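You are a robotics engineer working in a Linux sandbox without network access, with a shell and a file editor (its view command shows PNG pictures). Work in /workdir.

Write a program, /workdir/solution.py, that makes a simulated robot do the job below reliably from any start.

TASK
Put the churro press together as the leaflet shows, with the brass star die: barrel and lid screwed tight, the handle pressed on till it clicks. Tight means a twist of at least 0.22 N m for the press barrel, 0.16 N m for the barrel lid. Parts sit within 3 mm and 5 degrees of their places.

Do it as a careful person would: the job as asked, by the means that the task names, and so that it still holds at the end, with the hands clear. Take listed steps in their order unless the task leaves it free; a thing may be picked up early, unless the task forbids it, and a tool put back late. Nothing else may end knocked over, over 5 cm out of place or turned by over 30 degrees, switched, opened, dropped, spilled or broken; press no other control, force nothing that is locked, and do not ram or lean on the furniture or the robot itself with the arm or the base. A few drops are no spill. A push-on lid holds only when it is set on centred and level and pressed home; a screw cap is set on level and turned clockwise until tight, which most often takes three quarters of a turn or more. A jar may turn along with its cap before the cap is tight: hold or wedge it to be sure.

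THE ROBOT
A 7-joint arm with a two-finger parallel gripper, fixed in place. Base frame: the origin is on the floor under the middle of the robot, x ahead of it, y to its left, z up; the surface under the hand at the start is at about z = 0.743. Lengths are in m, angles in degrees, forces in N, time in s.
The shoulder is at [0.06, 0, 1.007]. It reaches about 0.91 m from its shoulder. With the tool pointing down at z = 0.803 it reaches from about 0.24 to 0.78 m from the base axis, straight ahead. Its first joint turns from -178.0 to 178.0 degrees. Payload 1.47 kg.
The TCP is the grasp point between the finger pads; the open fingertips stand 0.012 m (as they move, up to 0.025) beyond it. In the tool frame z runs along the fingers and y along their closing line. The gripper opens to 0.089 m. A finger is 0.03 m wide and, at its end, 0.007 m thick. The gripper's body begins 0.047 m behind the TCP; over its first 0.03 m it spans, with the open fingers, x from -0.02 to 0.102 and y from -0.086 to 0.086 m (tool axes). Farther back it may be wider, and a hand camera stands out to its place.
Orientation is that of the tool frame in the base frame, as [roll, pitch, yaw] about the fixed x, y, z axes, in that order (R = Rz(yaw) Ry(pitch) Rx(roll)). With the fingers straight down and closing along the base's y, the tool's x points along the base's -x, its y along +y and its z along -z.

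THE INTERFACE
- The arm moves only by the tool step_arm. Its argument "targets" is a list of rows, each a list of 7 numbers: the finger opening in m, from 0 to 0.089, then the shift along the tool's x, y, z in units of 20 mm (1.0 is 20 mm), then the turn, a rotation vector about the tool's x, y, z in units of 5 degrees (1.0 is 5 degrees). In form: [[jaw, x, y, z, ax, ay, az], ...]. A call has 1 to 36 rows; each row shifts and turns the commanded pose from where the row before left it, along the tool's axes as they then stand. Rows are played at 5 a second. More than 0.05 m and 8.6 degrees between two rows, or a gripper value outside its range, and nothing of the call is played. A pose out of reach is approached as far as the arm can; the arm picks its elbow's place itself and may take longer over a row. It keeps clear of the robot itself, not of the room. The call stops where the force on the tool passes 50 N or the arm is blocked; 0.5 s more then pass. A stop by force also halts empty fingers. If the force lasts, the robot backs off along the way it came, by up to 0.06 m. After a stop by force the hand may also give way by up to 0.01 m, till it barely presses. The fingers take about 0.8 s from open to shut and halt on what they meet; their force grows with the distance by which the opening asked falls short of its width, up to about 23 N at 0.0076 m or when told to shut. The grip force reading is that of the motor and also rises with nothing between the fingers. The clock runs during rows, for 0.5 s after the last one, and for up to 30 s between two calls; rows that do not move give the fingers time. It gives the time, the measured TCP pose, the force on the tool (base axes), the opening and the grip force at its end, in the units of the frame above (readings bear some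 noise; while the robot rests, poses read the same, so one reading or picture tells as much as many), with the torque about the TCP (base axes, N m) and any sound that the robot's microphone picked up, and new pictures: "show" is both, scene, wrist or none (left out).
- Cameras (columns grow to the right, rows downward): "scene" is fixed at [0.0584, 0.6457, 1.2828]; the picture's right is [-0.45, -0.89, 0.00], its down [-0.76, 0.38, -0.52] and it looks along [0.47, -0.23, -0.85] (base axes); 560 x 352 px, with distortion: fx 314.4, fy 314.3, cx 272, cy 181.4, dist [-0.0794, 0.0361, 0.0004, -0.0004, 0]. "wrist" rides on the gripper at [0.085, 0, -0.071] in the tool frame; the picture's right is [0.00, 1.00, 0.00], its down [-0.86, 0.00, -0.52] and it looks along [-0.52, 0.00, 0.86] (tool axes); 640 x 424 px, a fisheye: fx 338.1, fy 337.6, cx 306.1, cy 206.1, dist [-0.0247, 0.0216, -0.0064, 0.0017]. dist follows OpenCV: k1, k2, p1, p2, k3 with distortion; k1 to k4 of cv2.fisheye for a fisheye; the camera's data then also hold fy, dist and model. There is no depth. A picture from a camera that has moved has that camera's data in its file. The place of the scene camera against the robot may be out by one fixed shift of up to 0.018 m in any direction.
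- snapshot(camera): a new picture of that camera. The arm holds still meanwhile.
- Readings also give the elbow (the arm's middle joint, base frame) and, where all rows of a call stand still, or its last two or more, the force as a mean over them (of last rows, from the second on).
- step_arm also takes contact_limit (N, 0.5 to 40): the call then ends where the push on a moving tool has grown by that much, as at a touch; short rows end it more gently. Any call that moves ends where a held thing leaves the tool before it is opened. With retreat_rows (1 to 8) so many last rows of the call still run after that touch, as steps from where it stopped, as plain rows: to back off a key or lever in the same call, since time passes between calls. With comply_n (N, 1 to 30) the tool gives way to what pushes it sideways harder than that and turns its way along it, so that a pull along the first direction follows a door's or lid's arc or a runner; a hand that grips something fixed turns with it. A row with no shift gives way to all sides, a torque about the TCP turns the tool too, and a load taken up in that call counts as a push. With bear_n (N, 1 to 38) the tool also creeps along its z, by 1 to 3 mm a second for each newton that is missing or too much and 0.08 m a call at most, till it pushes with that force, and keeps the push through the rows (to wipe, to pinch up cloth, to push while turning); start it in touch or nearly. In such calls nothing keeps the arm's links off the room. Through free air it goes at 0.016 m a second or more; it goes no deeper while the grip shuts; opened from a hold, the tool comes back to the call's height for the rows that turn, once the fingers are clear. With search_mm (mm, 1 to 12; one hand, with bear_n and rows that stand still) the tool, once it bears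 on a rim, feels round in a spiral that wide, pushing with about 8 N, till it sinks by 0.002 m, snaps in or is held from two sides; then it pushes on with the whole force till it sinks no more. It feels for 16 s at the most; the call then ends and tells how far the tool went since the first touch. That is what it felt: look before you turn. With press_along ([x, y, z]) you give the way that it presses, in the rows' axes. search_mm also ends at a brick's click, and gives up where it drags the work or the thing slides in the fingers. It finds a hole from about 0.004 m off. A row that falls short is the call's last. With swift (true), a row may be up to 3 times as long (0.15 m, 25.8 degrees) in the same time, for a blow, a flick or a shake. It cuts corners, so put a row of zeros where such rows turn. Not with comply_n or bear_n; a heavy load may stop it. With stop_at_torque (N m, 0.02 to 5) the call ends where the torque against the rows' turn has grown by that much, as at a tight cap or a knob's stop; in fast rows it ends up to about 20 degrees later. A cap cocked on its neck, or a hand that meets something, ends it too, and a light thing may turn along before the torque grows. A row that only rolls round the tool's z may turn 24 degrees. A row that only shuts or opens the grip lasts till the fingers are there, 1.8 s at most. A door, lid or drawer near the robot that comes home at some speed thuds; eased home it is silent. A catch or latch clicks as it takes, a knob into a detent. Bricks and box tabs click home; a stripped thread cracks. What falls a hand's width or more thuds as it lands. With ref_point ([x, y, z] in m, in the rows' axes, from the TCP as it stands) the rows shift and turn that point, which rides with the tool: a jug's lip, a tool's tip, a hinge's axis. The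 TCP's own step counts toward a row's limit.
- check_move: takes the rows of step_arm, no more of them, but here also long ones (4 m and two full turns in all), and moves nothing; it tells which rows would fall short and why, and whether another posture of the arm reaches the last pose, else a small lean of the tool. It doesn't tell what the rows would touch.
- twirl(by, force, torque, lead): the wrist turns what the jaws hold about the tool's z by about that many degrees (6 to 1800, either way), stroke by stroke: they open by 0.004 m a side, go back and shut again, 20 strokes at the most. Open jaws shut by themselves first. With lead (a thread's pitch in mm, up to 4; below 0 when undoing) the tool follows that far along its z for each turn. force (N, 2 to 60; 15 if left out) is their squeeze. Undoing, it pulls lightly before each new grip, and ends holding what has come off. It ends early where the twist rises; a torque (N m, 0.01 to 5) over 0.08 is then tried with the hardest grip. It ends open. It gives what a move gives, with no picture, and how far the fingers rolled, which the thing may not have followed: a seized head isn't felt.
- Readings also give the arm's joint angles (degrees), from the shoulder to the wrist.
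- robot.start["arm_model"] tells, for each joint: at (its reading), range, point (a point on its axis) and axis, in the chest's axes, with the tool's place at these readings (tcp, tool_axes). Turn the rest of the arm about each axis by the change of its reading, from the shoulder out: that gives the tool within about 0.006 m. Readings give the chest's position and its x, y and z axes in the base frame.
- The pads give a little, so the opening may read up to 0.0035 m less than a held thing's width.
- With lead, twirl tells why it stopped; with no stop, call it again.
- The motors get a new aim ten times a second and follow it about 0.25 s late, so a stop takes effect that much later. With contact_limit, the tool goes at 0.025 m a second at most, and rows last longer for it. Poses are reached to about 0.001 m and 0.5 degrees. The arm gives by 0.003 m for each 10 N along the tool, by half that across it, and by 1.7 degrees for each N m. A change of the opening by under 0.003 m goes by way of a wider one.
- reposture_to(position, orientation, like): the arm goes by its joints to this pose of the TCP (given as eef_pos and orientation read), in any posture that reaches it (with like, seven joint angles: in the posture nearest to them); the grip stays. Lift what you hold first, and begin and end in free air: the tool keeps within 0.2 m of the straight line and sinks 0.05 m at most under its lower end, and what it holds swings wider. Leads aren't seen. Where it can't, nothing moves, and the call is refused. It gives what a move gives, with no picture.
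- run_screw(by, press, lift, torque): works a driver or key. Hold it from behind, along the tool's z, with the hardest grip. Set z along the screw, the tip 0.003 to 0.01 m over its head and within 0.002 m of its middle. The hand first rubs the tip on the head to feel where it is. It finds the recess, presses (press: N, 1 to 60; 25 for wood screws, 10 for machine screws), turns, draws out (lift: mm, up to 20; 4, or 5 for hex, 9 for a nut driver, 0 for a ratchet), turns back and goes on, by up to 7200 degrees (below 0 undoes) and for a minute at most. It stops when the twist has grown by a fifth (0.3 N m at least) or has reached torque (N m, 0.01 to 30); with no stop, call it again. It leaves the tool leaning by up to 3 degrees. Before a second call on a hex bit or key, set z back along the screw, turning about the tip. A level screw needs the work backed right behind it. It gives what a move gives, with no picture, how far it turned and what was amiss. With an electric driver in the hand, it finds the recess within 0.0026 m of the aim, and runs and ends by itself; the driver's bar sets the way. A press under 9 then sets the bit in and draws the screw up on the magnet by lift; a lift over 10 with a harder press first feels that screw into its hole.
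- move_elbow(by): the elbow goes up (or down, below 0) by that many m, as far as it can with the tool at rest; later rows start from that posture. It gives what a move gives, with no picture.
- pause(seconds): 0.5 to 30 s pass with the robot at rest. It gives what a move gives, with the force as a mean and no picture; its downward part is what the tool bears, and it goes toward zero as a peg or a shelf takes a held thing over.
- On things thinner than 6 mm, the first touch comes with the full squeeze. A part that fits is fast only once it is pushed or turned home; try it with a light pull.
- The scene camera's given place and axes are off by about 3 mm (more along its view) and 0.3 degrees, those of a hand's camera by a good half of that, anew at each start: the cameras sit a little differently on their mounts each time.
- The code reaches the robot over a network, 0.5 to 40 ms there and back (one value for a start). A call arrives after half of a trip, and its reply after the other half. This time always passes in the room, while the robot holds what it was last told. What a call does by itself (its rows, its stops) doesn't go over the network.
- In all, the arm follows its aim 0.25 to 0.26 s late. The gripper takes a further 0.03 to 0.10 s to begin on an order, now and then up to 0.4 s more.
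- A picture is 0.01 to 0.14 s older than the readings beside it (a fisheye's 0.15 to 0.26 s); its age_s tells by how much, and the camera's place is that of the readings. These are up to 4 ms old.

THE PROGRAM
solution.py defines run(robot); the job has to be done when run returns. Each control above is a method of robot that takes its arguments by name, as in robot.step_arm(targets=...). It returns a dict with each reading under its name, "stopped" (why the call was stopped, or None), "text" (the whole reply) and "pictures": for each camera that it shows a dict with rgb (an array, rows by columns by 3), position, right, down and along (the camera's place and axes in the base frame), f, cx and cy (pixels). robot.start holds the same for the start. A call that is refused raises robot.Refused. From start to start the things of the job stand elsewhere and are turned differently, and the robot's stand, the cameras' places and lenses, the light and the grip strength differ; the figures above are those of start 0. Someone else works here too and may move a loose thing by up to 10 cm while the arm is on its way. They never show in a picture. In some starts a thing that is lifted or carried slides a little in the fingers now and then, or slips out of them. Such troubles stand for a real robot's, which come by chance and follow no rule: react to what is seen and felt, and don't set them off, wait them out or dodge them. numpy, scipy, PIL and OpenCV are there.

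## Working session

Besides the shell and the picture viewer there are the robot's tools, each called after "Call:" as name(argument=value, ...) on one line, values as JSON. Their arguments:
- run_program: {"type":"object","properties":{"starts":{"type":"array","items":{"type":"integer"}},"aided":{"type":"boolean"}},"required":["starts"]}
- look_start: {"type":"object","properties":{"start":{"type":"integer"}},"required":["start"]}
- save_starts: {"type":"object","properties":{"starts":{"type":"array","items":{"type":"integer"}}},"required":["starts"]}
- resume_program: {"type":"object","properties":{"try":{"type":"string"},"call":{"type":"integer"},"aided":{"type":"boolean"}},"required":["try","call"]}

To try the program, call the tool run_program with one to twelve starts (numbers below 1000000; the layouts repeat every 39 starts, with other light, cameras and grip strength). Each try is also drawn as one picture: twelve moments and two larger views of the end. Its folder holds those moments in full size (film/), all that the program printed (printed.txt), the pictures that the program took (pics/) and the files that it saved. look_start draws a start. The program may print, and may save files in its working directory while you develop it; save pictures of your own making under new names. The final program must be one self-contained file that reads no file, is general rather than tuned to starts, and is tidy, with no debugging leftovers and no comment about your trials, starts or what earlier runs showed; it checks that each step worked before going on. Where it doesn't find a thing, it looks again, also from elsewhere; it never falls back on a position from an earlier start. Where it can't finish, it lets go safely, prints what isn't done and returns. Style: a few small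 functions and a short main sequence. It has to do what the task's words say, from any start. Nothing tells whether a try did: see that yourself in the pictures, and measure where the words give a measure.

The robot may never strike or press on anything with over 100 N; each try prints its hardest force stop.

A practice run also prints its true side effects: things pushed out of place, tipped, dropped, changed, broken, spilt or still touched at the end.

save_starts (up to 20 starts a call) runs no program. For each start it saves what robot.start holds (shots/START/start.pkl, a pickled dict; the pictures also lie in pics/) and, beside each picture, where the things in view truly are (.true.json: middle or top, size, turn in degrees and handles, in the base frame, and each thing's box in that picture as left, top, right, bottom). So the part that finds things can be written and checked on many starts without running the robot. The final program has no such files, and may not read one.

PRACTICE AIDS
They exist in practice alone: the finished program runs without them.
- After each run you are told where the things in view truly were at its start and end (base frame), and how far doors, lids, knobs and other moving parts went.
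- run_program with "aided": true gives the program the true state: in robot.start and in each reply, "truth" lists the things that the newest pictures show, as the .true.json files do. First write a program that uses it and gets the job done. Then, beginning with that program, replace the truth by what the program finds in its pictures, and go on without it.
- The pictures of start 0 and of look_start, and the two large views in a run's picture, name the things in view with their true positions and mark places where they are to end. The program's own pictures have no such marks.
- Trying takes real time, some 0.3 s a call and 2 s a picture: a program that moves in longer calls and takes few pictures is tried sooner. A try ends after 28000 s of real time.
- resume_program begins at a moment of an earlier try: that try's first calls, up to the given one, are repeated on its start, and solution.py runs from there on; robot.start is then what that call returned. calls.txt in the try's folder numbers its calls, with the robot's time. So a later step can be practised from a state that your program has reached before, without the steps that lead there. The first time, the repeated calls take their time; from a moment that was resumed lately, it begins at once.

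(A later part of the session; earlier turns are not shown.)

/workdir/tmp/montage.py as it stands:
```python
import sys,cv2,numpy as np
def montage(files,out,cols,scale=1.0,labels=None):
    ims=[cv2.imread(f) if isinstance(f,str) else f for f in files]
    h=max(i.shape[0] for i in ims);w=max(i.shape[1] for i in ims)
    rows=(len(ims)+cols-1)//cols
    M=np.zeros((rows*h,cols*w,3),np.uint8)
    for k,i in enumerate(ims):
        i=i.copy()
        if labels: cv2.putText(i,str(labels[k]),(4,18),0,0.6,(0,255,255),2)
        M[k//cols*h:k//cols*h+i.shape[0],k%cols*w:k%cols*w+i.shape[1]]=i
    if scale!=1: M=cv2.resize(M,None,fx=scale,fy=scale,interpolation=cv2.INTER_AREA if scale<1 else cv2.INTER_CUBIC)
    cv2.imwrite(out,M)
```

```bash
cd /workdir; python3 -c "
import sys;sys.path.insert(0,'tmp')
from montage import *
montage([f'shots/{i}/pics/000_scene.png' for i in range(12,24)],'tmp/m1.png',3,labels=range(12,24))
montage([f'shots/{i}/pics/000_scene.png' for i in range(24,39)],'tmp/m2.png',3,labels=range(24,39))
"
cat > tmp/tr.py <<'E'
import json,pickle,numpy as np
def truth(i):
    T={}
    for c in ('scene','wrist'):
        for t in json.load(open(f'/workdir/shots/{i}/pics/000_{c}.true.json'))['things']:
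            T[t['name']]=t
    return T
if __name__=='__main__':
  for n in ['churro press stand','barrel seal','star die','press plunger','drip dish','press barrel','barrel lid','wooden handle','round die','churro press leaflet']:
    print(n)
    for i in range(39):
        t=truth(i).get(n)
        if t: print('  ',i,t['centre'],t['size'],t['yaw'],t['tilt'],t['foot_top_z'], {k:v for k,v in t.items() if k not in('name','centre','size','yaw','tilt','foot_top_z','box')} or '')
E
python3 tmp/tr.py | head -170
```

```text
churro press stand
   0 [0.359, 0.443, 0.776] [0.136, 0.14, 0.066] -46.0 0 [0.743, 0.809] 
   1 [0.389, 0.378, 0.776] [0.136, 0.14, 0.066] 148.0 0 [0.743, 0.809] 
   2 [0.536, 0.048, 0.776] [0.136, 0.14, 0.066] -87.0 0 [0.743, 0.809] 
   3 [0.4, 0.6, 0.776] [0.136, 0.14, 0.066] -151.0 0 [0.743, 0.809] 
   4 [0.382, 0.43, 0.776] [0.136, 0.14, 0.066] 139.0 0 [0.743, 0.809] 
   5 [0.366, 0.494, 0.776] [0.136, 0.14, 0.066] -56.0 0 [0.743, 0.809] 
   6 [0.529, 0.492, 0.776] [0.136, 0.14, 0.066] -32.0 0 [0.743, 0.809] 
   7 [0.521, -0.228, 0.776] [0.136, 0.14, 0.066] 120.0 0 [0.743, 0.809] 
   8 [0.417, 0.485, 0.776] [0.136, 0.14, 0.066] -38.0 0 [0.743, 0.809] 
   9 [0.345, 0.598, 0.776] [0.136, 0.14, 0.066] -50.0 0 [0.743, 0.809] 
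   10 [0.318, 0.538, 0.776] [0.136, 0.14, 0.066] -39.0 0 [0.743, 0.809] 
   11 [0.54, 0.001, 0.776] [0.136, 0.14, 0.066] -169.0 0 [0.743, 0.809] 
   12 [0.389, 0.5, 0.776] [0.136, 0.14, 0.066] -32.0 0 [0.743, 0.809] 
   13 [0.405, 0.593, 0.776] [0.136, 0.14, 0.066] -45.0 0 [0.743, 0.809] 
   14 [0.295, 0.496, 0.776] [0.136, 0.14, 0.066] -56.0 0 [0.743, 0.809] 
   15 [0.389, 0.371, 0.776] [0.136, 0.14, 0.066] -36.0 0 [0.743, 0.809] 
   16 [0.32, 0.481, 0.776] [0.136, 0.14, 0.066] -55.0 0 [0.743, 0.809] 
   17 [0.332, 0.592, 0.776] [0.136, 0.14, 0.066] -26.0 0 [0.743, 0.809] 
   18 [0.386, 0.467, 0.776] [0.136, 0.14, 0.066] -72.0 0 [0.743, 0.809] 
   19 [0.517, 0.183, 0.776] [0.136, 0.14, 0.066] -106.0 0 [0.743, 0.809] 
   20 [0.304, 0.504, 0.776] [0.136, 0.14, 0.066] 62.0 0 [0.743, 0.809] 
   21 [0.427, 0.522, 0.776] [0.136, 0.14, 0.066] 48.0 0 [0.743, 0.809] 
   22 [0.309, 0.491, 0.776] [0.136, 0.14, 0.066] -40.0 0 [0.743, 0.809] 
   23 [0.42, 0.503, 0.776] [0.136, 0.14, 0.066] 29.0 0 [0.743, 0.809] 
   24 [0.309, 0.494, 0.776] [0.136, 0.14, 0.066] -53.0 0 [0.743, 0.809] 
   25 [0.54, 0.048, 0.776] [0.136, 0.14, 0.066] -63.0 0 [0.743, 0.809] 
   26 [0.499, 0.439, 0.776] [0.136, 0.14, 0.066] 56.0 0 [0.743, 0.809] 
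   27 [0.312, 0.504, 0.776] [0.136, 0.14, 0.066] -44.0 0 [0.743, 0.809] 
   28 [0.348, 0.392, 0.776] [0.136, 0.14, 0.066] -56.0 0 [0.743, 0.809] 
   29 [0.326, 0.574, 0.776] [0.136, 0.14, 0.066] -40.0 0 [0.743, 0.809] 
   30 [0.599, 0.185, 0.776] [0.136, 0.14, 0.066] -90.0 0 [0.743, 0.809] 
   31 [0.359, 0.486, 0.776] [0.136, 0.14, 0.066] -78.0 0 [0.743, 0.809] 
   32 [0.466, 0.481, 0.776] [0.136, 0.14, 0.066] -60.0 0 [0.743, 0.809] 
   33 [0.364, 0.57, 0.776] [0.136, 0.14, 0.066] -46.0 0 [0.743, 0.809] 
   34 [0.442, 0.551, 0.776] [0.136, 0.14, 0.066] 147.0 0 [0.743, 0.809] 
   35 [0.4, 0.538, 0.776] [0.136, 0.14, 0.066] -43.0 0 [0.743, 0.809] 
   36 [0.355, 0.48, 0.776] [0.136, 0.14, 0.066] 171.0 0 [0.743, 0.809] 
   37 [0.409, 0.459, 0.776] [0.136, 0.14, 0.066] -45.0 0 [0.743, 0.809] 
   38 [0.316, 0.58, 0.776] [0.136, 0.14, 0.066] -47.0 0 [0.743, 0.809] 
barrel seal
   0 [0.318, 0.302, 0.75] [0.059, 0.059, 0.004] -54.0 10 [0.742, 0.759] 
   1 [0.484, 0.259, 0.753] [0.059, 0.059, 0.004] -45.0 0 [0.751, 0.755] 
   2 [0.375, -0.083, 0.753] [0.059, 0.059, 0.004] -94.0 15 [0.74, 0.765] 
   3 [0.305, 0.415, 0.745] [0.059, 0.059, 0.004] -25.0 0 [0.743, 0.747] 
   4 [0.518, 0.303, 0.745] [0.059, 0.059, 0.004] -22.0 0 [0.743, 0.747] 
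   5 [0.419, 0.268, 0.745] [0.059, 0.059, 0.004] -22.0 0 [0.743, 0.747] 
   6 [0.522, 0.299, 0.753] [0.059, 0.059, 0.004] -51.0 0 [0.751, 0.755] 
   7 [0.297, -0.231, 0.753] [0.059, 0.059, 0.004] -132.0 0 [0.751, 0.755] 
   8 [0.412, 0.308, 0.749] [0.059, 0.059, 0.004] -38.0 8 [0.741, 0.757] 
   9 [0.37, 0.425, 0.75] [0.059, 0.059, 0.004] -41.0 11 [0.743, 0.758] 
   10 [0.356, 0.347, 0.745] [0.059, 0.059, 0.004] -60.0 0 [0.743, 0.747] 
   11 [0.382, -0.094, 0.753] [0.059, 0.059, 0.004] -92.0 0 [0.751, 0.755] 
   12 [0.46, 0.297, 0.745] [0.059, 0.059, 0.004] -44.0 0 [0.743, 0.747] 
   13 [0.386, 0.368, 0.753] [0.059, 0.059, 0.004] -49.0 0 [0.751, 0.755] 
   14 [0.3, 0.302, 0.753] [0.059, 0.059, 0.004] -50.0 0 [0.751, 0.755] 
   15 [0.487, 0.257, 0.753] [0.059, 0.059, 0.004] -45.0 0 [0.751, 0.755] 
   16 [0.437, 0.195, 0.745] [0.059, 0.059, 0.004] -53.0 0 [0.743, 0.747] 
   17 [0.366, 0.384, 0.75] [0.059, 0.059, 0.004] -42.0 10 [0.743, 0.757] 
   18 [0.357, 0.26, 0.751] [0.059, 0.059, 0.004] -71.0 11 [0.742, 0.759] 
   19 [0.378, 0.031, 0.75] [0.059, 0.059, 0.004] -95.0 10 [0.742, 0.758] 
   20 [0.339, 0.268, 0.753] [0.059, 0.059, 0.004] -45.0 0 [0.751, 0.755] 
   21 [0.376, 0.383, 0.745] [0.059, 0.059, 0.004] -49.0 0 [0.743, 0.747] 
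   22 [0.314, 0.255, 0.749] [0.059, 0.059, 0.004] -50.0 8 [0.742, 0.756] 
   23 [0.4, 0.259, 0.753] [0.059, 0.059, 0.004] -30.0 0 [0.751, 0.755] 
   24 [0.375, 0.278, 0.745] [0.059, 0.059, 0.004] -44.0 0 [0.743, 0.747] 
   25 [0.415, -0.095, 0.749] [0.059, 0.059, 0.004] -93.0 8 [0.741, 0.757] 
   26 [0.433, 0.228, 0.753] [0.059, 0.059, 0.004] -24.0 0 [0.751, 0.755] 
   27 [0.339, 0.339, 0.753] [0.059, 0.059, 0.004] -45.0 0 [0.751, 0.755] 
   28 [0.374, 0.233, 0.753] [0.059, 0.059, 0.004] -45.0 0 [0.751, 0.755] 
   29 [0.274, 0.394, 0.745] [0.059, 0.059, 0.004] -40.0 0 [0.743, 0.747] 
   30 [0.462, -0.023, 0.745] [0.059, 0.059, 0.004] -98.0 0 [0.743, 0.747] 
   31 [0.382, 0.271, 0.749] [0.059, 0.059, 0.004] -48.0 8 [0.741, 0.757] 
   32 [0.424, 0.33, 0.753] [0.059, 0.059, 0.004] -45.0 14 [0.741, 0.764] 
   33 [0.344, 0.405, 0.75] [0.059, 0.059, 0.004] -43.0 10 [0.743, 0.758] 
   34 [0.48, 0.267, 0.753] [0.059, 0.059, 0.004] -45.0 0 [0.751, 0.755] 
   35 [0.451, 0.31, 0.75] [0.059, 0.059, 0.004] -33.0 9 [0.743, 0.756] 
   36 [0.376, 0.285, 0.75] [0.059, 0.059, 0.004] -36.0 10 [0.742, 0.758] 
   37 [0.362, 0.27, 0.749] [0.059, 0.059, 0.004] -45.0 8 [0.741, 0.757] 
   38 [0.26, 0.448, 0.745] [0.059, 0.059, 0.004] -54.0 0 [0.743, 0.747] 
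star die
   0 [0.053, 0.429, 0.758] [0.046, 0.046, 0.032] 117.0 11 [0.737, 0.779] 
   1 [0.303, 0.598, 0.759] [0.046, 0.046, 0.032] 177.0 0 [0.743, 0.775] 
   2 [0.601, 0.278, 0.759] [0.046, 0.046, 0.032] 150.0 0 [0.743, 0.775] 
   3 [0.296, 0.524, 0.759] [0.046, 0.046, 0.032] 127.0 0 [0.743, 0.775] 
   4 [0.154, 0.436, 0.757] [0.046, 0.046, 0.032] -161.0 66 [0.726, 0.789] 
   5 [0.234, 0.276, 0.759] [0.046, 0.046, 0.032] -168.0 0 [0.743, 0.775] 
   6 [0.212, 0.602, 0.757] [0.046, 0.046, 0.032] -171.0 66 [0.722, 0.793] 
   7 [0.482, 0.053, 0.759] [0.046, 0.046, 0.032] -8.0 0 [0.743, 0.775] 
   8 [0.303, 0.413, 0.759] [0.046, 0.046, 0.032] 178.0 0 [0.743, 0.775] 
   9 [0.049, 0.663, 0.761] [0.046, 0.046, 0.032] 46.0 9 [0.74, 0.781] 
   10 [0.11, 0.765, 0.756] [0.046, 0.046, 0.032] 161.0 0 [0.74, 0.772] 
   11 [0.596, 0.261, 0.759] [0.046, 0.046, 0.032] -92.0 0 [0.743, 0.775] 
   12 [0.186, 0.397, 0.759] [0.046, 0.046, 0.032] -37.0 0 [0.743, 0.775] 
   13 [0.207, 0.816, 0.756] [0.046, 0.046, 0.032] 52.0 0 [0.74, 0.772] 
   14 [0.056, 0.442, 0.759] [0.046, 0.046, 0.032] -71.0 0 [0.743, 0.775] 
   15 [0.303, 0.651, 0.759] [0.046, 0.046, 0.032] 169.0 0 [0.743, 0.775] 
   16 [0.326, 0.303, 0.759] [0.046, 0.046, 0.032] -129.0 0 [0.743, 0.775] 
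   17 [0.1, 0.51, 0.756] [0.046, 0.046, 0.032] 76.0 0 [0.74, 0.772] 
   18 [0.074, 0.435, 0.759] [0.046, 0.046, 0.032] 38.0 0 [0.743, 0.775] 
   19 [0.554, 0.337, 0.759] [0.046, 0.046, 0.032] 12.0 0 [0.743, 0.775] 
   20 [0.258, 0.664, 0.759] [0.046, 0.046, 0.032] 169.0 0 [0.743, 0.775] 
   21 [0.182, 0.628, 0.759] [0.046, 0.046, 0.032] 169.0 0 [0.743, 0.775] 
   22 [0.209, 0.559, 0.759] [0.046, 0.046, 0.032] 44.0 0 [0.743, 0.775] 
   23 [0.125, 0.469, 0.759] [0.046, 0.046, 0.032] 134.0 0 [0.743, 0.775] 
   24 [0.223, 0.635, 0.759] [0.046, 0.046, 0.032] -126.0 0 [0.743, 0.775] 
   25 [0.307, 0.249, 0.759] [0.046, 0.046, 0.032] -14.0 0 [0.743, 0.775] 
   26 [0.299, 0.669, 0.756] [0.046, 0.046, 0.032] -160.0 0 [0.74, 0.772] 
   27 [0.193, 0.619, 0.759] [0.046, 0.046, 0.032] 67.0 0 [0.743, 0.775] 
   28 [0.231, 0.625, 0.759] [0.046, 0.046, 0.032] 79.0 0 [0.743, 0.775] 
   29 [0.151, 0.613, 0.759] [0.046, 0.046, 0.032] -107.0 0 [0.743, 0.775] 
   30 [0.331, 0.396, 0.756] [0.046, 0.046, 0.032] 123.0 0 [0.74, 0.772] 
   31 [0.032, 0.478, 0.759] [0.046, 0.046, 0.032] 126.0 0 [0.743, 0.775] 
   32 [0.129, 0.605, 0.761] [0.046, 0.046, 0.032] -61.0 9 [0.74, 0.781] 
   33 [0.253, 0.664, 0.759] [0.046, 0.046, 0.032] 150.0 0 [0.743, 0.775] 
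   34 [0.376, 0.245, 0.758] [0.046, 0.046, 0.032] -100.0 10 [0.736, 0.779] 
   35 [0.365, 0.393, 0.759] [0.046, 0.046, 0.032] 152.0 0 [0.743, 0.775] 
   36 [0.187, 0.596, 0.759] [0.046, 0.046, 0.032] 4.0 0 [0.743, 0.775] 
   37 [0.131, 0.458, 0.759] [0.046, 0.046, 0.032] 33.0 0 [0.743, 0.775] 
   38 [0.081, 0.503, 0.759] [0.046, 0.046, 0.032] -136.0 0 [0.743, 0.775] 
press plunger
   0 [0.171, 0.699, 0.806] [0.048, 0.048, 0.132] -155.0 0 [0.74, 0.872] 
   1 [0.5, 0.585, 0.809] [0.048, 0.048, 0.132] -20.0 0 [0.743, 0.875] 
   2 [0.548, 0.196, 0.809] [0.048, 0.048, 0.132] -12.0 0 [0.743, 0.875] 
   3 [0.088, 0.565, 0.809] [0.048, 0.048, 0.132] -11.0 0 [0.743, 0.875] 
   4 [0.256, 0.728, 0.806] [0.048, 0.048, 0.132] -46.0 0 [0.74, 0.872] 
   5 [0.165, 0.704, 0.806] [0.048, 0.048, 0.132] -70.0 0 [0.74, 0.872] 
   6 [0.341, 0.676, 0.809] [0.048, 0.048, 0.132] -160.0 0 [0.743, 0.875] 
   7 [0.611, -0.027, 0.809] [0.048, 0.048, 0.132] 30.0 0 [0.743, 0.875] 
   8 [0.297, 0.302, 0.809] [0.048, 0.048, 0.132] -129.0 0 [0.743, 0.875] 
   9 [0.263, 0.503, 0.809] [0.048, 0.048, 0.132] -165.0 0 [0.743, 0.875] 
   10 [0.152, 0.618, 0.809] [0.048, 0.048, 0.132] 173.0 0 [0.743, 0.875] 
   11 [0.314, 0.24, 0.809] [0.048, 0.048, 0.132] 50.0 0 [0.743, 0.875] 
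   12 [0.293, 0.39, 0.809] [0.048, 0.048, 0.132] 152.0 0 [0.743, 0.875] 
   13 [0.081, 0.576, 0.809] [0.048, 0.048, 0.132] -85.0 0 [0.743, 0.875] 
   14 [0.225, 0.635, 0.809] [0.048, 0.048, 0.132] -89.0 0 [0.743, 0.875] 
   15 [0.642, 0.376, 0.809] [0.048, 0.048, 0.132] -58.0 0 [0.743, 0.875] 
   16 [0.225, 0.618, 0.809] [0.048, 0.048, 0.132] -37.0 0 [0.743, 0.875] 
   17 [0.249, 0.76, 0.809] [0.048, 0.048, 0.132] -76.0 0 [0.743, 0.875] 
   18 [0.171, 0.568, 0.809] [0.048, 0.048, 0.132] 121.0 0 [0.743, 0.875] 
   19 [0.306, 0.226, 0.809] [0.048, 0.048, 0.132] 7.0 0 [0.743, 0.875] 
   20 [0.008, 0.521, 0.808] [0.048, 0.048, 0.132] -51.0 5 [0.74, 0.876] 
   21 [0.245, 0.697, 0.809] [0.048, 0.048, 0.132] -105.0 0 [0.743, 0.875] 
   22 [-0.006, 0.521, 0.809] [0.048, 0.048, 0.132] 127.0 0 [0.743, 0.875] 
   23 [0.263, 0.587, 0.809] [0.048, 0.048, 0.132] -36.0 0 [0.743, 0.875] 
   24 [0.115, 0.624, 0.809] [0.048, 0.048, 0.132] 88.0 0 [0.743, 0.875] 
   25 [0.562, 0.327, 0.809] [0.048, 0.048, 0.132] -98.0 0 [0.743, 0.875] 
   26 [0.207, 0.576, 0.808] [0.048, 0.048, 0.132] 19.0 6 [0.739, 0.877] 
   27 [0.114, 0.667, 0.809] [0.048, 0.048, 0.132] -11.0 0 [0.743, 0.875] 
   28 [0.272, 0.501, 0.809] [0.048, 0.048, 0.132] -73.0 0 [0.743, 0.875] 
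   29 [0.05, 0.534, 0.809] [0.048, 0.048, 0.132] 142.0 0 [0.743, 0.875] 
   30 [0.543, 0.374, 0.809] [0.048, 0.048, 0.132] -57.0 0 [0.743, 0.875] 
   31 [0.234, 0.575, 0.809] [0.048, 0.048, 0.132] -100.0 0 [0.743, 0.875] 
   32 [0.314, 0.565, 0.809] [0.048, 0.048, 0.132] 88.0 0 [0.743, 0.875] 
   33 [0.107, 0.571, 0.809] [0.048, 0.048, 0.132] -22.0 0 [0.743, 0.875] 
   34 [0.291, 0.321, 0.808] [0.048, 0.048, 0.132] 109.0 5 [0.739, 0.876] 
   35 [0.215, 0.673, 0.809] [0.048, 0.048, 0.132] -2.0 0 [0.743, 0.875] 
   36 [0.064, 0.4, 0.808] [0.048, 0.048, 0.132] -74.0 5 [0.739, 0.876] 
   37 [0.308, 0.685, 0.809] [0.048, 0.048, 0.132] -148.0 0 [0.743, 0.875] 
   38 [0.181, 0.667, 0.809] [0.048, 0.048, 0.132] -175.0 0 [0.743, 0.875] 
drip dish
   0 [0.158, 0.329, 0.751] [0.058, 0.058, 0.017] -65.0 5 [0.739, 0.763] 
   1 [0.537, 0.198, 0.751] [0.058, 0.058, 0.017] -50.0 0 [0.743, 0.76] 
   2 [0.341, -0.197, 0.751] [0.058, 0.058, 0.017] -112.0 0 [0.743, 0.76] 
   3 [0.437, 0.287, 0.751] [0.058, 0.058, 0.017] 139.0 0 [0.743, 0.76] 
   4 [0.576, 0.393, 0.751] [0.058, 0.058, 0.017] -18.0 0 [0.743, 0.76] 
   5 [0.549, 0.325, 0.751] [0.058, 0.058, 0.017] -51.0 0 [0.743, 0.76] 
   6 [0.427, 0.336, 0.751] [0.058, 0.058, 0.017] -28.0 0 [0.743, 0.76] 
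   7 [0.371, -0.336, 0.751] [0.058, 0.058, 0.017] 49.0 0 [0.743, 0.76] 
   8 [0.485, 0.358, 0.751] [0.058, 0.058, 0.017] -136.0 0 [0.743, 0.76] Traceback (most recent call last):
  File "/workdir/tmp/tr.py", line 13, in <module>
    if t: print('  ',i,t['centre'],t['size'],t['yaw'],t['tilt'],t['foot_top_z'], {k:v for k,v in t.items() if k not in('name','centre','size','yaw','tilt','foot_top_z','box')} or '')
          ~~~~~^^^^^^^^^^^^^^^^^^^^^^^^^^^^^^^^^^^^^^^^^^^^^^^^^^^^^^^^^^^^^^^^^^^^^^^^^^^^^^^^^^^^^^^^^^^^^^^^^^^^^^^^^^^^^^^^^^^^^^^^^^^^^^^^^^^^^^^^^^^^^^^^^^^^^^^^^^^^^^^^^^^^^^^
BrokenPipeError: [Errno 32] Broken pipe
```

View /workdir/tmp/m1.png

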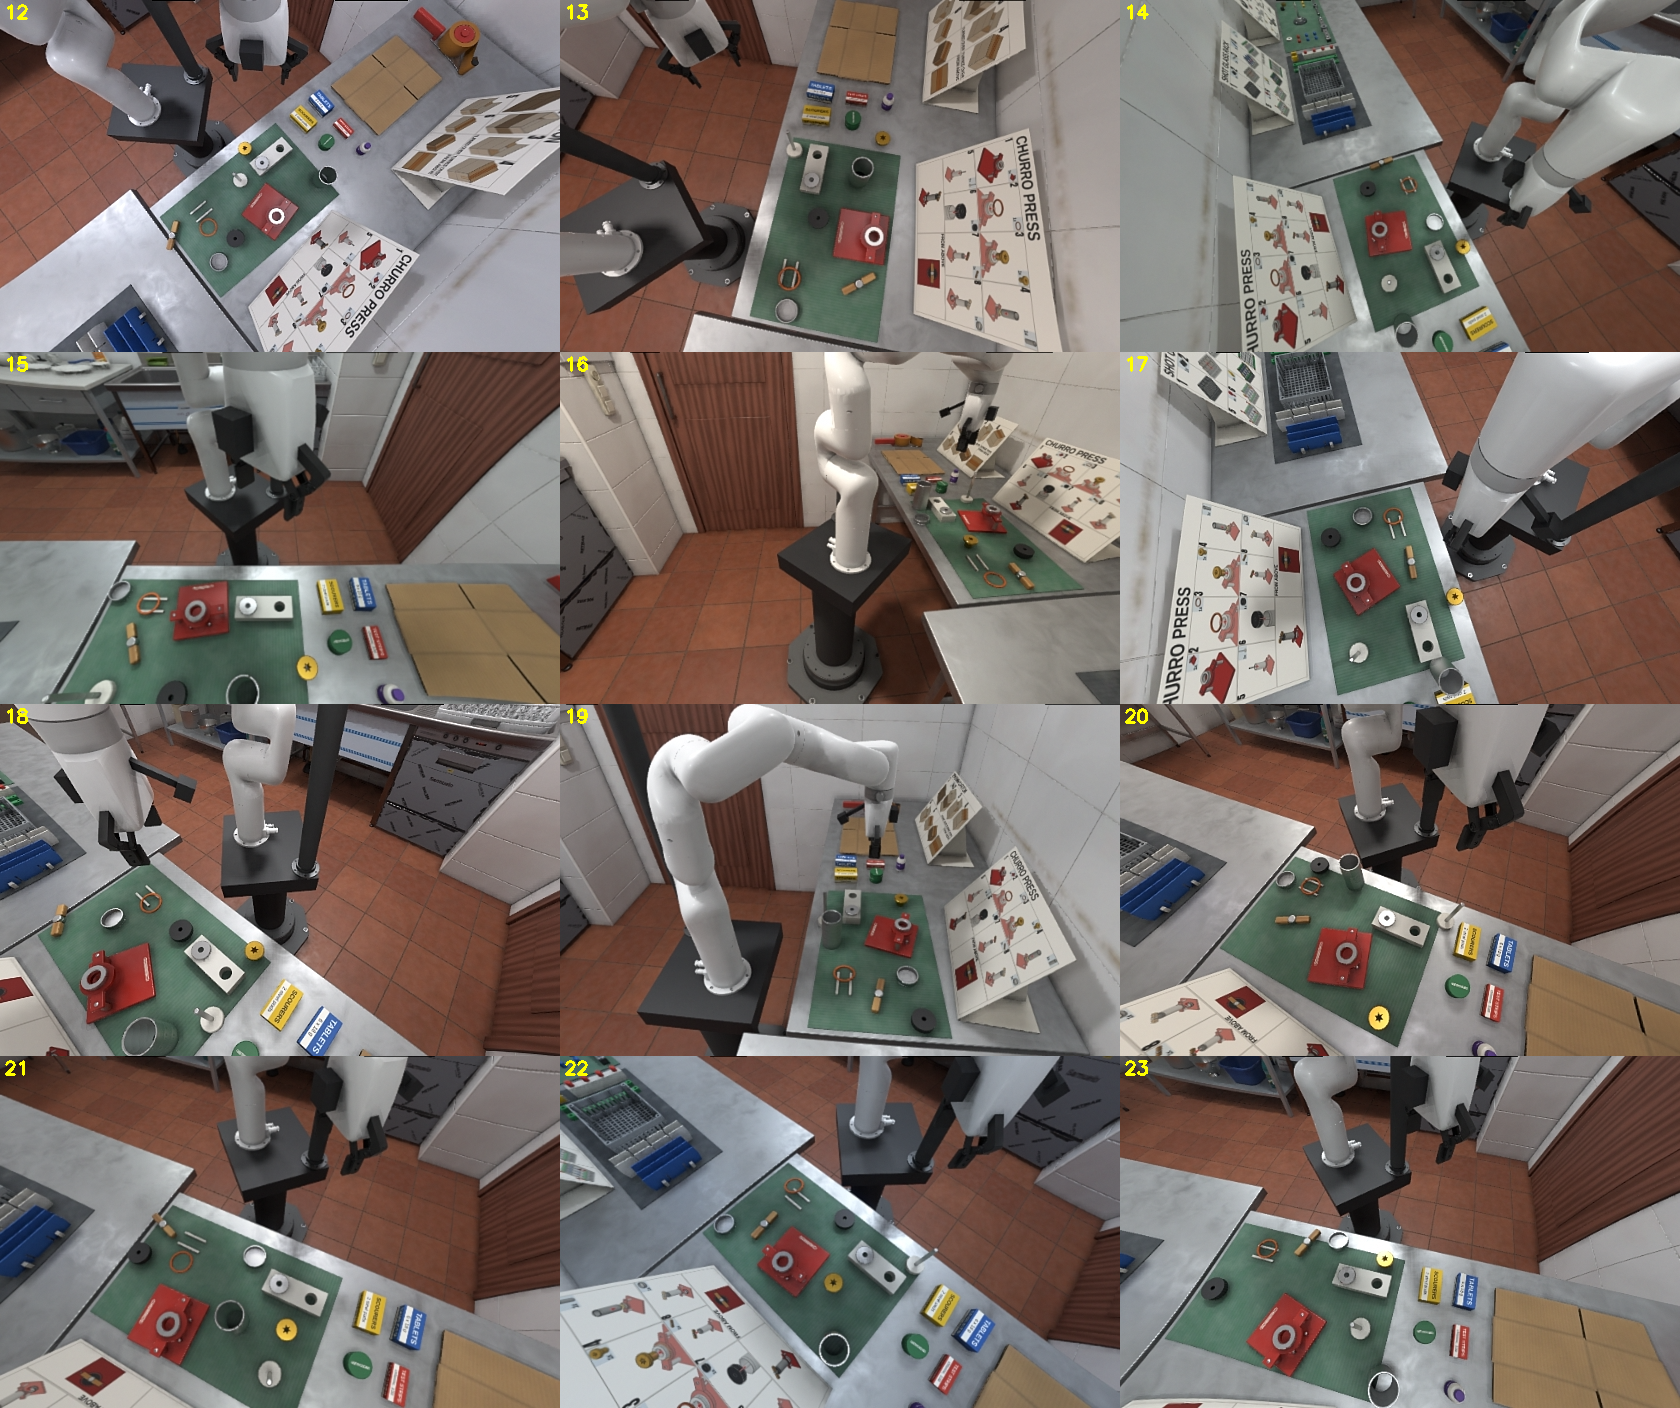

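View /workdir/tmp/m2.png

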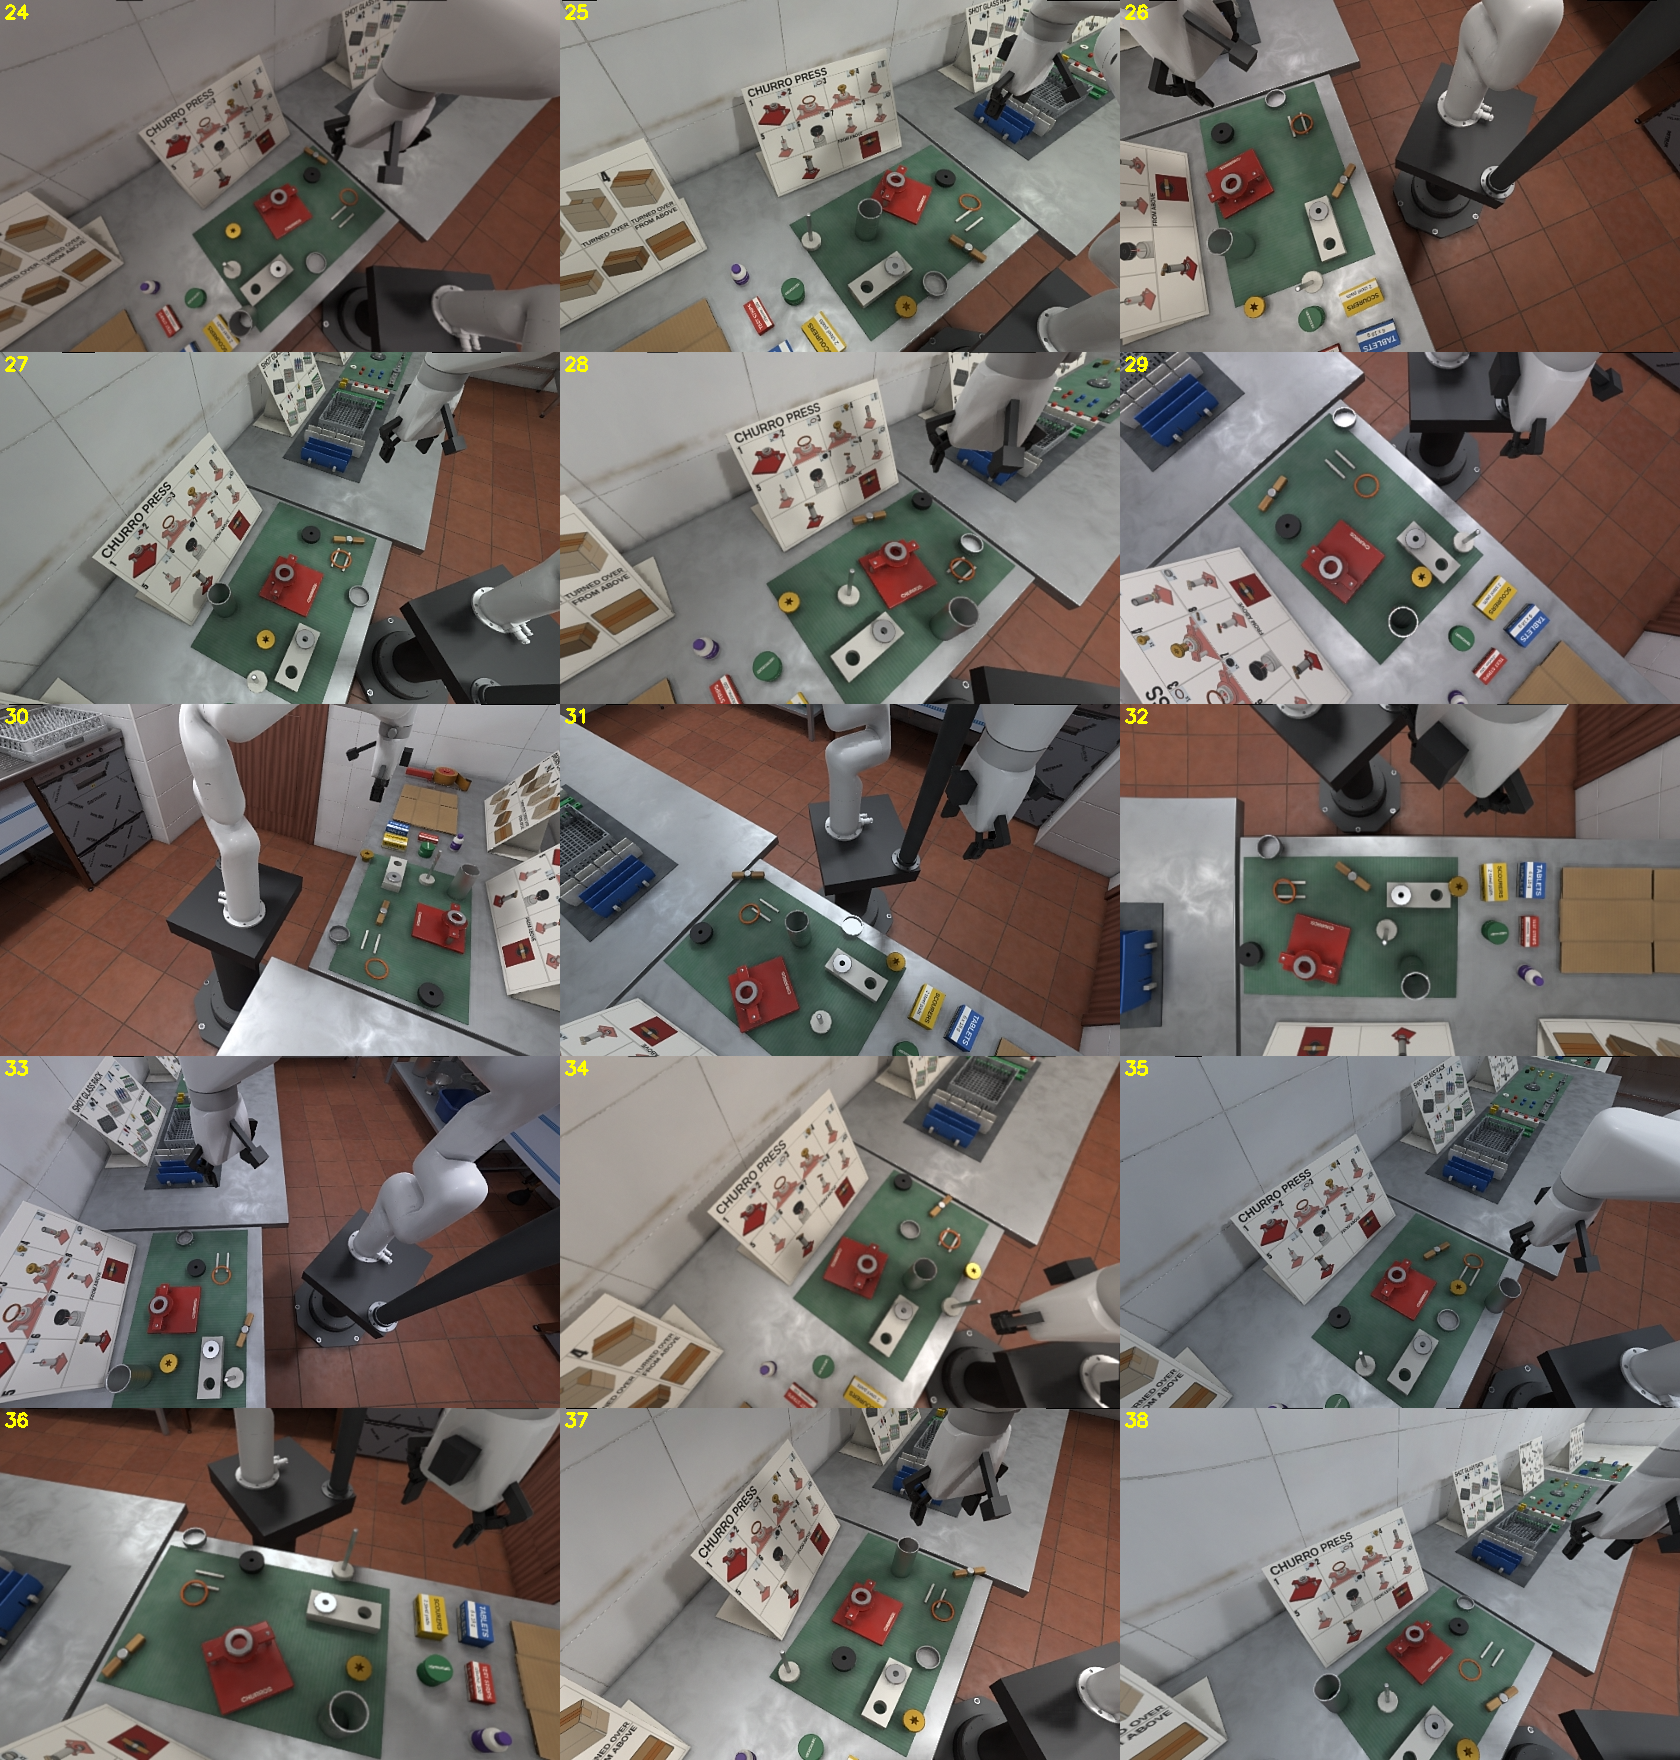

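```bash
cd /workdir; python3 - <<'E'
import sys;sys.path.insert(0,'tmp')
from tr import *
import pickle
for n in ['drip dish','press barrel','barrel lid','wooden handle','round die','churro press leaflet']:
    print(n)
    print('; '.join(f"{i}:{t['centre'][0]:.2f},{t['centre'][1]:.2f},{t['centre'][2]:.3f}"+(f" T{t['tilt']}" if t['tilt'] else '')+(f" y{t['yaw']:.0f}" if 'leaf' in n else '') for i in range(39) for t in [truth(i).get(n)] if t))
for i in range(0,39,3):
    d=pickle.load(open(f'shots/{i}/start.pkl','rb'))
    w=d['pictures']['wrist']
    print(i,d['eef_pos'],d['orientation'],d['chest position'],d['arm_model']['point'][1],d['joint angles'],w['f'],w['cx'],w['cy'],w['rgb'].shape,w['model'],np.round(w['position']-d['eef_pos'],4),w['along'],d['width'])
E
```

```text
drip dish
0:0.16,0.33,0.751 T5; 1:0.54,0.20,0.751; 2:0.34,-0.20,0.751; 3:0.44,0.29,0.751; 4:0.58,0.39,0.751; 5:0.55,0.33,0.751; 6:0.43,0.34,0.751; 7:0.37,-0.34,0.751; 8:0.48,0.36,0.751; 9:0.20,0.42,0.751 T5; 10:0.25,0.22,0.750 T4; 11:0.31,-0.19,0.751; 12:0.56,0.35,0.751; 13:0.45,0.32,0.751; 14:0.17,0.40,0.751; 15:0.53,0.17,0.751; 16:0.14,0.34,0.751 T5; 17:0.45,0.43,0.751; 18:0.45,0.30,0.751; 19:0.55,0.03,0.751; 20:0.41,0.22,0.751; 21:0.19,0.44,0.751; 22:0.51,0.38,0.751; 23:0.21,0.34,0.751 T5; 24:0.15,0.39,0.751; 25:0.31,0.15,0.751; 26:0.54,0.19,0.751; 27:0.22,0.34,0.751; 28:0.45,0.20,0.751; 29:0.33,0.22,0.751 T4; 30:0.34,0.03,0.751 T5; 31:0.11,0.36,0.750 T4; 32:0.38,0.23,0.750 T4; 33:0.54,0.40,0.751; 34:0.53,0.38,0.751; 35:0.29,0.45,0.751; 36:0.31,0.14,0.750 T3; 37:0.25,0.37,0.751; 38:0.48,0.41,0.751
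press barrel
0:0.21,0.41,0.798; 1:0.33,0.70,0.797 T5; 2:0.60,-0.10,0.798; 3:0.23,0.69,0.798; 4:0.11,0.53,0.797 T4; 5:0.17,0.35,0.798; 6:0.35,0.41,0.798; 7:0.42,-0.02,0.798; 8:0.22,0.62,0.798; 9:0.22,0.78,0.798; 10:0.45,0.44,0.798; 11:0.47,0.15,0.798; 12:0.27,0.66,0.798; 13:0.27,0.68,0.798; 14:0.14,0.72,0.797 T5; 15:0.42,0.59,0.798; 16:0.09,0.43,0.798; 17:0.04,0.69,0.797 T5; 18:0.27,0.59,0.798; 19:0.33,0.14,0.798; 20:0.21,0.30,0.798; 21:0.28,0.57,0.798; 22:0.21,0.70,0.798; 23:0.27,0.71,0.797 T5; 24:-0.00,0.57,0.798 T6; 25:0.51,0.20,0.798; 26:0.40,0.57,0.798; 27:0.31,0.69,0.798; 28:0.23,0.29,0.798; 29:0.19,0.70,0.798; 30:0.64,0.35,0.798; 31:0.25,0.36,0.798; 32:0.34,0.67,0.798; 33:0.29,0.74,0.798; 34:0.38,0.41,0.798; 35:0.31,0.30,0.797 T4; 36:0.27,0.65,0.798; 37:0.52,0.32,0.798; 38:0.18,0.79,0.798
barrel lid
0:0.45,0.32,0.754; 1:0.55,0.44,0.754; 2:0.34,0.00,0.754; 3:0.51,0.50,0.754; 4:0.44,0.58,0.754; 5:0.35,0.16,0.754; 6:0.58,0.22,0.754; 7:0.42,-0.46,0.754; 8:0.59,0.33,0.754; 9:0.48,0.53,0.754; 10:0.17,0.48,0.754; 11:0.34,0.07,0.754; 12:0.49,0.39,0.754; 13:0.30,0.52,0.754; 14:0.43,0.38,0.754; 15:0.54,0.49,0.754; 16:0.48,0.38,0.754; 17:0.49,0.54,0.754; 18:0.26,0.36,0.754; 19:0.57,-0.10,0.754; 20:0.30,0.21,0.754; 21:0.47,0.33,0.754; 22:0.17,0.38,0.754; 23:0.55,0.31,0.754; 24:0.44,0.40,0.754; 25:0.51,-0.09,0.754; 26:0.61,0.34,0.754; 27:0.44,0.39,0.754; 28:0.58,0.32,0.754; 29:0.45,0.49,0.754; 30:0.59,-0.05,0.754; 31:0.51,0.31,0.754; 32:0.59,0.38,0.754; 33:0.42,0.45,0.754; 34:0.69,0.35,0.754; 35:0.35,0.72,0.754; 36:0.23,0.28,0.754; 37:0.30,0.56,0.754; 38:0.39,0.46,0.754
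wooden handle
0:0.30,0.19,0.753; 1:0.44,0.20,0.753; 2:0.50,-0.15,0.753; 3:0.44,0.42,0.753; 4:0.43,0.19,0.753 T4; 5:0.51,0.43,0.753; 6:0.40,0.56,0.753; 7:0.29,-0.41,0.753 T4; 8:0.16,0.42,0.753; 9:0.43,0.33,0.753; 10:0.11,0.39,0.753; 11:0.47,-0.17,0.753; 12:0.50,0.18,0.753; 13:0.50,0.51,0.753; 14:0.43,0.26,0.753; 15:0.56,0.32,0.753; 16:0.49,0.25,0.753; 17:0.25,0.48,0.753; 18:0.60,0.29,0.753; 19:0.47,-0.03,0.753; 20:0.41,0.36,0.753; 21:0.40,0.26,0.753; 22:0.39,0.39,0.753; 23:0.29,0.30,0.753; 24:0.52,0.39,0.753; 25:0.33,0.02,0.753; 26:0.26,0.33,0.753; 27:0.39,0.29,0.753; 28:0.50,0.47,0.753; 29:0.50,0.41,0.753; 30:0.44,0.17,0.753; 31:0.38,0.14,0.753; 32:0.28,0.42,0.753; 33:0.17,0.47,0.753; 34:0.59,0.26,0.753; 35:0.51,0.41,0.753; 36:0.55,0.35,0.753; 37:0.45,0.14,0.753; 38:0.18,0.39,0.753
round die
0:0.16,0.46,0.763; 1:0.30,0.46,0.763; 2:0.39,0.16,0.763; 4:0.27,0.49,0.763; 5:0.16,0.46,0.763; 7:0.49,-0.06,0.763; 8:0.23,0.46,0.763; 9:0.16,0.60,0.763; 10:0.09,0.53,0.763; 12:0.23,0.46,0.763; 13:0.20,0.56,0.763; 14:0.13,0.49,0.763; 15:0.30,0.46,0.763; 16:0.20,0.42,0.763; 17:0.16,0.60,0.763; 18:0.20,0.42,0.763; 19:0.39,0.26,0.763; 20:0.16,0.46,0.763; 21:0.16,0.53,0.763; 22:0.13,0.49,0.763; 23:0.23,0.46,0.763; 24:0.13,0.49,0.763; 25:0.39,0.21,0.763; 26:0.27,0.42,0.763; 28:0.20,0.42,0.763; 29:0.16,0.53,0.763; 30:0.44,0.31,0.763; 31:0.16,0.46,0.763; 32:0.23,0.53,0.763; 34:0.30,0.46,0.763; 35:0.23,0.53,0.763; 36:0.16,0.46,0.763; 37:0.23,0.46,0.763
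churro press leaflet
0:0.49,0.71,0.873 y-44; 2:0.81,0.04,0.873 y-91; 7:0.75,-0.36,0.873 y-134; 19:0.78,0.12,0.873 y-96; 26:0.61,0.65,0.873 y-47; 28:0.58,0.60,0.873 y-45; 37:0.62,0.64,0.873 y-36
0 [0.2479, 0.3769, 1.0022] [180.0, 0.0, 180.0] [0.0002, 0.0, 1.0072] [0.06, 0.0, 0.0] [62.6, -10.5, 0.9, 122.3, 0.2, 68.1, -116.6] 338.1 306.1 206.1 (424, 640, 3) fisheye [-0.084   0.0006  0.0704] [ 5.165e-01 -3.000e-04 -8.562e-01] 0.089
3 [0.3875, 0.2529, 1.0841] [180.0, 0.0, -180.0] [0.0, 0.0001, 1.007] [0.06, 0.0, 0.0] [41.2, -12.6, -3.1, 111.0, -0.7, 81.6, -141.7] 338.1 306.1 206.1 (424, 640, 3) fisheye [-0.0861  0.0003  0.0704] [ 5.171e-01 -8.000e-04 -8.559e-01] 0.0889
6 [0.3914, 0.0082, 1.0499] [-180.0, 0.0, 180.0] [-0.0001, 0.0, 1.007] [0.06, 0.0, 0.0] [55.1, -40.1, -38.8, 129.0, -23.9, 84.8, -154.2] 338.1 306.1 206.1 (424, 640, 3) fisheye [-0.0853  0.0007  0.0705] [ 5.173e-01 -7.000e-04 -8.559e-01] 0.0887
9 [0.3087, 0.2623, 1.0127] [180.0, 0.0, 180.0] [0.0001, -0.0001, 1.0071] [0.06, 0.0, 0.0] [45.2, -22.5, 1.2, 131.5, 0.5, 71.0, -133.9] 338.1 306.1 206.1 (424, 640, 3) fisheye [-0.0855  0.0007  0.0703] [ 5.174e-01 -8.000e-04 -8.557e-01] 0.0888
12 [0.1214, 0.4583, 1.0802] [180.0, 0.0, -180.0] [0.0001, -0.0, 1.007] [0.06, 0.0, 0.0] [81.9, -3.2, 0.4, 102.0, 0.0, 81.3, -97.7] 338.1 306.1 206.1 (424, 640, 3) fisheye [-0.0861  0.      0.0704] [ 5.176e-01 -2.000e-04 -8.556e-01] 0.0886
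15 [0.2317, 0.4644, 1.0975] [180.0, 0.0, -180.0] [0.0002, -0.0001, 1.007] [0.06, 0.0, 0.0] [69.4, 3.7, 0.3, 91.1, 0.0, 85.2, -110.3] 338.1 306.1 206.1 (424, 640, 3) fisheye [-0.0847 -0.0006  0.0703] [ 0.5173 -0.     -0.8558] 0.0887
18 [0.2348, 0.3257, 1.0359] [180.0, 0.0, -180.0] [0.0, -0.0002, 1.0071] [0.06, 0.0, 0.0] [58.8, -21.2, 2.5, 126.7, 0.9, 74.6, -119.1] 338.1 306.1 206.1 (424, 640, 3) fisheye [-0.0844 -0.0003  0.0701] [ 5.177e-01  6.000e-04 -8.556e-01] 0.0889
21 [0.0208, 0.4052, 1.0258] [180.0, 0.0, 180.0] [-0.0, 0.0001, 1.0069] [0.06, 0.0, 0.0] [94.6, -13.7, 0.9, 121.6, 0.2, 72.1, -84.7] 338.1 306.1 206.1 (424, 640, 3) fisheye [-0.0847  0.0011  0.0702] [ 5.186e-01  4.000e-04 -8.550e-01] 0.0885
24 [0.3078, 0.3581, 1.0917] [-180.0, 0.0, -180.0] [0.0001, -0.0002, 1.0072] [0.06, 0.0, 0.0] [55.4, -8.3, 0.0, 105.4, 0.0, 82.8, -124.7] 338.1 306.1 206.1 (424, 640, 3) fisheye [-0.0861  0.0001  0.0706] [ 0.5175 -0.0017 -0.8557] 0.0889
27 [0.4036, 0.2264, 1.0713] [180.0, 0.0, -180.0] [-0.0002, -0.0001, 1.0071] [0.06, 0.0, 0.0] [49.7, -13.6, -14.3, 113.6, -3.4, 79.6, -143.6] 338.1 306.1 206.1 (424, 640, 3) fisheye [-0.0842 -0.0002  0.0704] [ 0.5182 -0.0011 -0.8553] 0.0888
30 [0.3231, 0.3352, 1.0427] [180.0, 0.0, -179.9] [-0.0002, 0.0, 1.007] [0.06, 0.0, 0.0] [50.6, -10.3, 1.1, 115.5, 0.2, 74.8, -128.4] 338.1 306.1 206.1 (424, 640, 3) fisheye [-0.0842 -0.0012  0.0704] [ 5.164e-01  7.000e-04 -8.564e-01] 0.0884
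33 [0.373, 0.2738, 1.0871] [180.0, 0.0, -180.0] [0.0001, -0.0001, 1.0069] [0.06, 0.0, 0.0] [44.4, -12.1, -2.9, 110.0, -0.6, 82.1, -138.3] 338.1 306.1 206.1 (424, 640, 3) fisheye [-0.0849 -0.001   0.0704] [ 5.166e-01  3.000e-04 -8.562e-01] 0.0888
36 [0.0502, 0.5128, 1.0031] [180.0, 0.0, 180.0] [-0.0001, 0.0001, 1.007] [0.06, 0.0, 0.0] [90.5, 7.0, 0.6, 102.5, -0.1, 70.5, -88.9] 338.1 306.1 206.1 (424, 640, 3) fisheye [-0.0853  0.0007  0.0705] [ 0.5167  0.0014 -0.8562] 0.0888
```

```bash
cd /workdir; mkdir -p dev; cat > dev/base.py <<'E'
import numpy as np, cv2, pickle
from scipy.spatial.transform import Rotation as Rot

def down(yaw):
    """Tool pointing down, its x axis (camera side) at this heading in degrees."""
    return Rot.from_euler('xyz', [180, 0, yaw], degrees=True).as_matrix()

class Arm:
    def __init__(s, robot):
        s.robot = robot; s.jaw = 0.089; s.take(robot.start); s.log=[]
    def take(s, r):
        s.r = r
        s.p = np.array(r['eef_pos'], float)
        s.R = Rot.from_euler('xyz', r['orientation'], degrees=True).as_matrix()
        return r
    def rows(s, p, R, p0=None, R0=None, step=0.04, turn=8.0):
        p0 = s.p if p0 is None else p0; R0 = s.R if R0 is None else R0
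        d = np.asarray(p) - p0
        rv = Rot.from_matrix(R0.T @ R).as_rotvec()
        n = max(1, int(np.ceil(max(np.linalg.norm(d)/step, np.degrees(np.linalg.norm(rv))/turn))))
        out = []
        for k in range(n):
            Rk = R0 @ Rot.from_rotvec(rv*k/n).as_matrix()
            out.append([s.jaw, *(Rk.T @ d/n/0.02), *(np.degrees(rv)/n/5)])
        return [[float(v) for v in r] for r in out]
    def go(s, p, R=None, step=0.04, turn=8.0, show=None, **kw):
        R = s.R if R is None else R
        rows = s.rows(p, R, step=step, turn=turn)
        while rows:
            part, rows = rows[:36], rows[36:]
            k = dict(kw)
            if show and not rows: k['show'] = show
            r = s.take(s.robot.step_arm(targets=part, **k))
            if r['stopped']: break
        return r
    def grip(s, w, n=1, **kw):
        s.jaw = w
        return s.take(s.robot.step_arm(targets=[[w,0,0,0,0,0,0]]*n, **kw))
    def snap(s, cam='wrist'):
        r = s.robot.snapshot(camera=cam)
        return r
    def say(s, tag=''):
        r = s.r
        print(tag, 't', r['time'], 'p', r['eef_pos'], 'o', r['orientation'], 'F', r['wrist_force'], 'T', r['ft_torque'], 'w', r['width'], 'g', r['gripper_force'], 'j7', r['joint angles'][6], 'STOP' if r['stopped'] else '', r['stopped'] or '', {k:v for k,v in r.items() if k not in ('time','eef_pos','orientation','wrist_force','ft_torque','width','gripper_force','joint angles','stopped','text','pictures','elbow','chest position','chest axes','truth','arm_model')} or '')

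CAM_P = np.array([0.085, 0, -0.071])
CAM_R = np.array([[0,1,0],[-0.856,0,-0.517],[-0.517,0,0.856]]).T
def cam_pose(target, dist, heading, pitch):
    """Tool pose with the camera looking at target along heading, pitch degrees off straight down."""
    h = np.radians(heading); a = np.radians(pitch)
    v = np.array([np.cos(h)*np.sin(a), np.sin(h)*np.sin(a), -np.cos(a)])
    R = down(heading+180) @ Rot.from_euler('y', -(pitch-31.1), degrees=True).as_matrix()
    c = np.asarray(target) - dist*v
    return c - R @ CAM_P, R
E
cat > dev/x1.py <<'E'
def run(robot):
    a = Arm(robot)
    T = {t['name']: t for t in robot.start['truth']} if isinstance(robot.start['truth'], list) else robot.start['truth']
    print(type(robot.start['truth']), robot.start['truth'] if not isinstance(robot.start['truth'], list) else robot.start['truth'][0])
    c = np.array([0.489, 0.707, 0.873]); u = np.array([np.cos(np.radians(-44)), np.sin(np.radians(-44)), 0])
    for off, d in ((0,0.33),(-0.11,0.23),(0.11,0.23)):
        p, R = cam_pose(c + off*u, d, 46, 55)
        print(p, R @ CAM_R[:,2])
        r = a.go(p, R); a.say('go'); print(r['text'])
        r = a.snap(); print(r.keys(), r['text'])
E
cat dev/base.py dev/x1.py > solution.py; python3 -c "
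exec(open('dev/base.py').read())
p,R=cam_pose([0.489,0.707,0.873],0.23,46,55); print(p,R@CAM_R[:,2], R[:,2])"
```

```text
[0.4320878  0.64806569 0.97444758] [ 0.56925204  0.58947774 -0.57314319] [ 0.28143499  0.29143447 -0.91425396]
```

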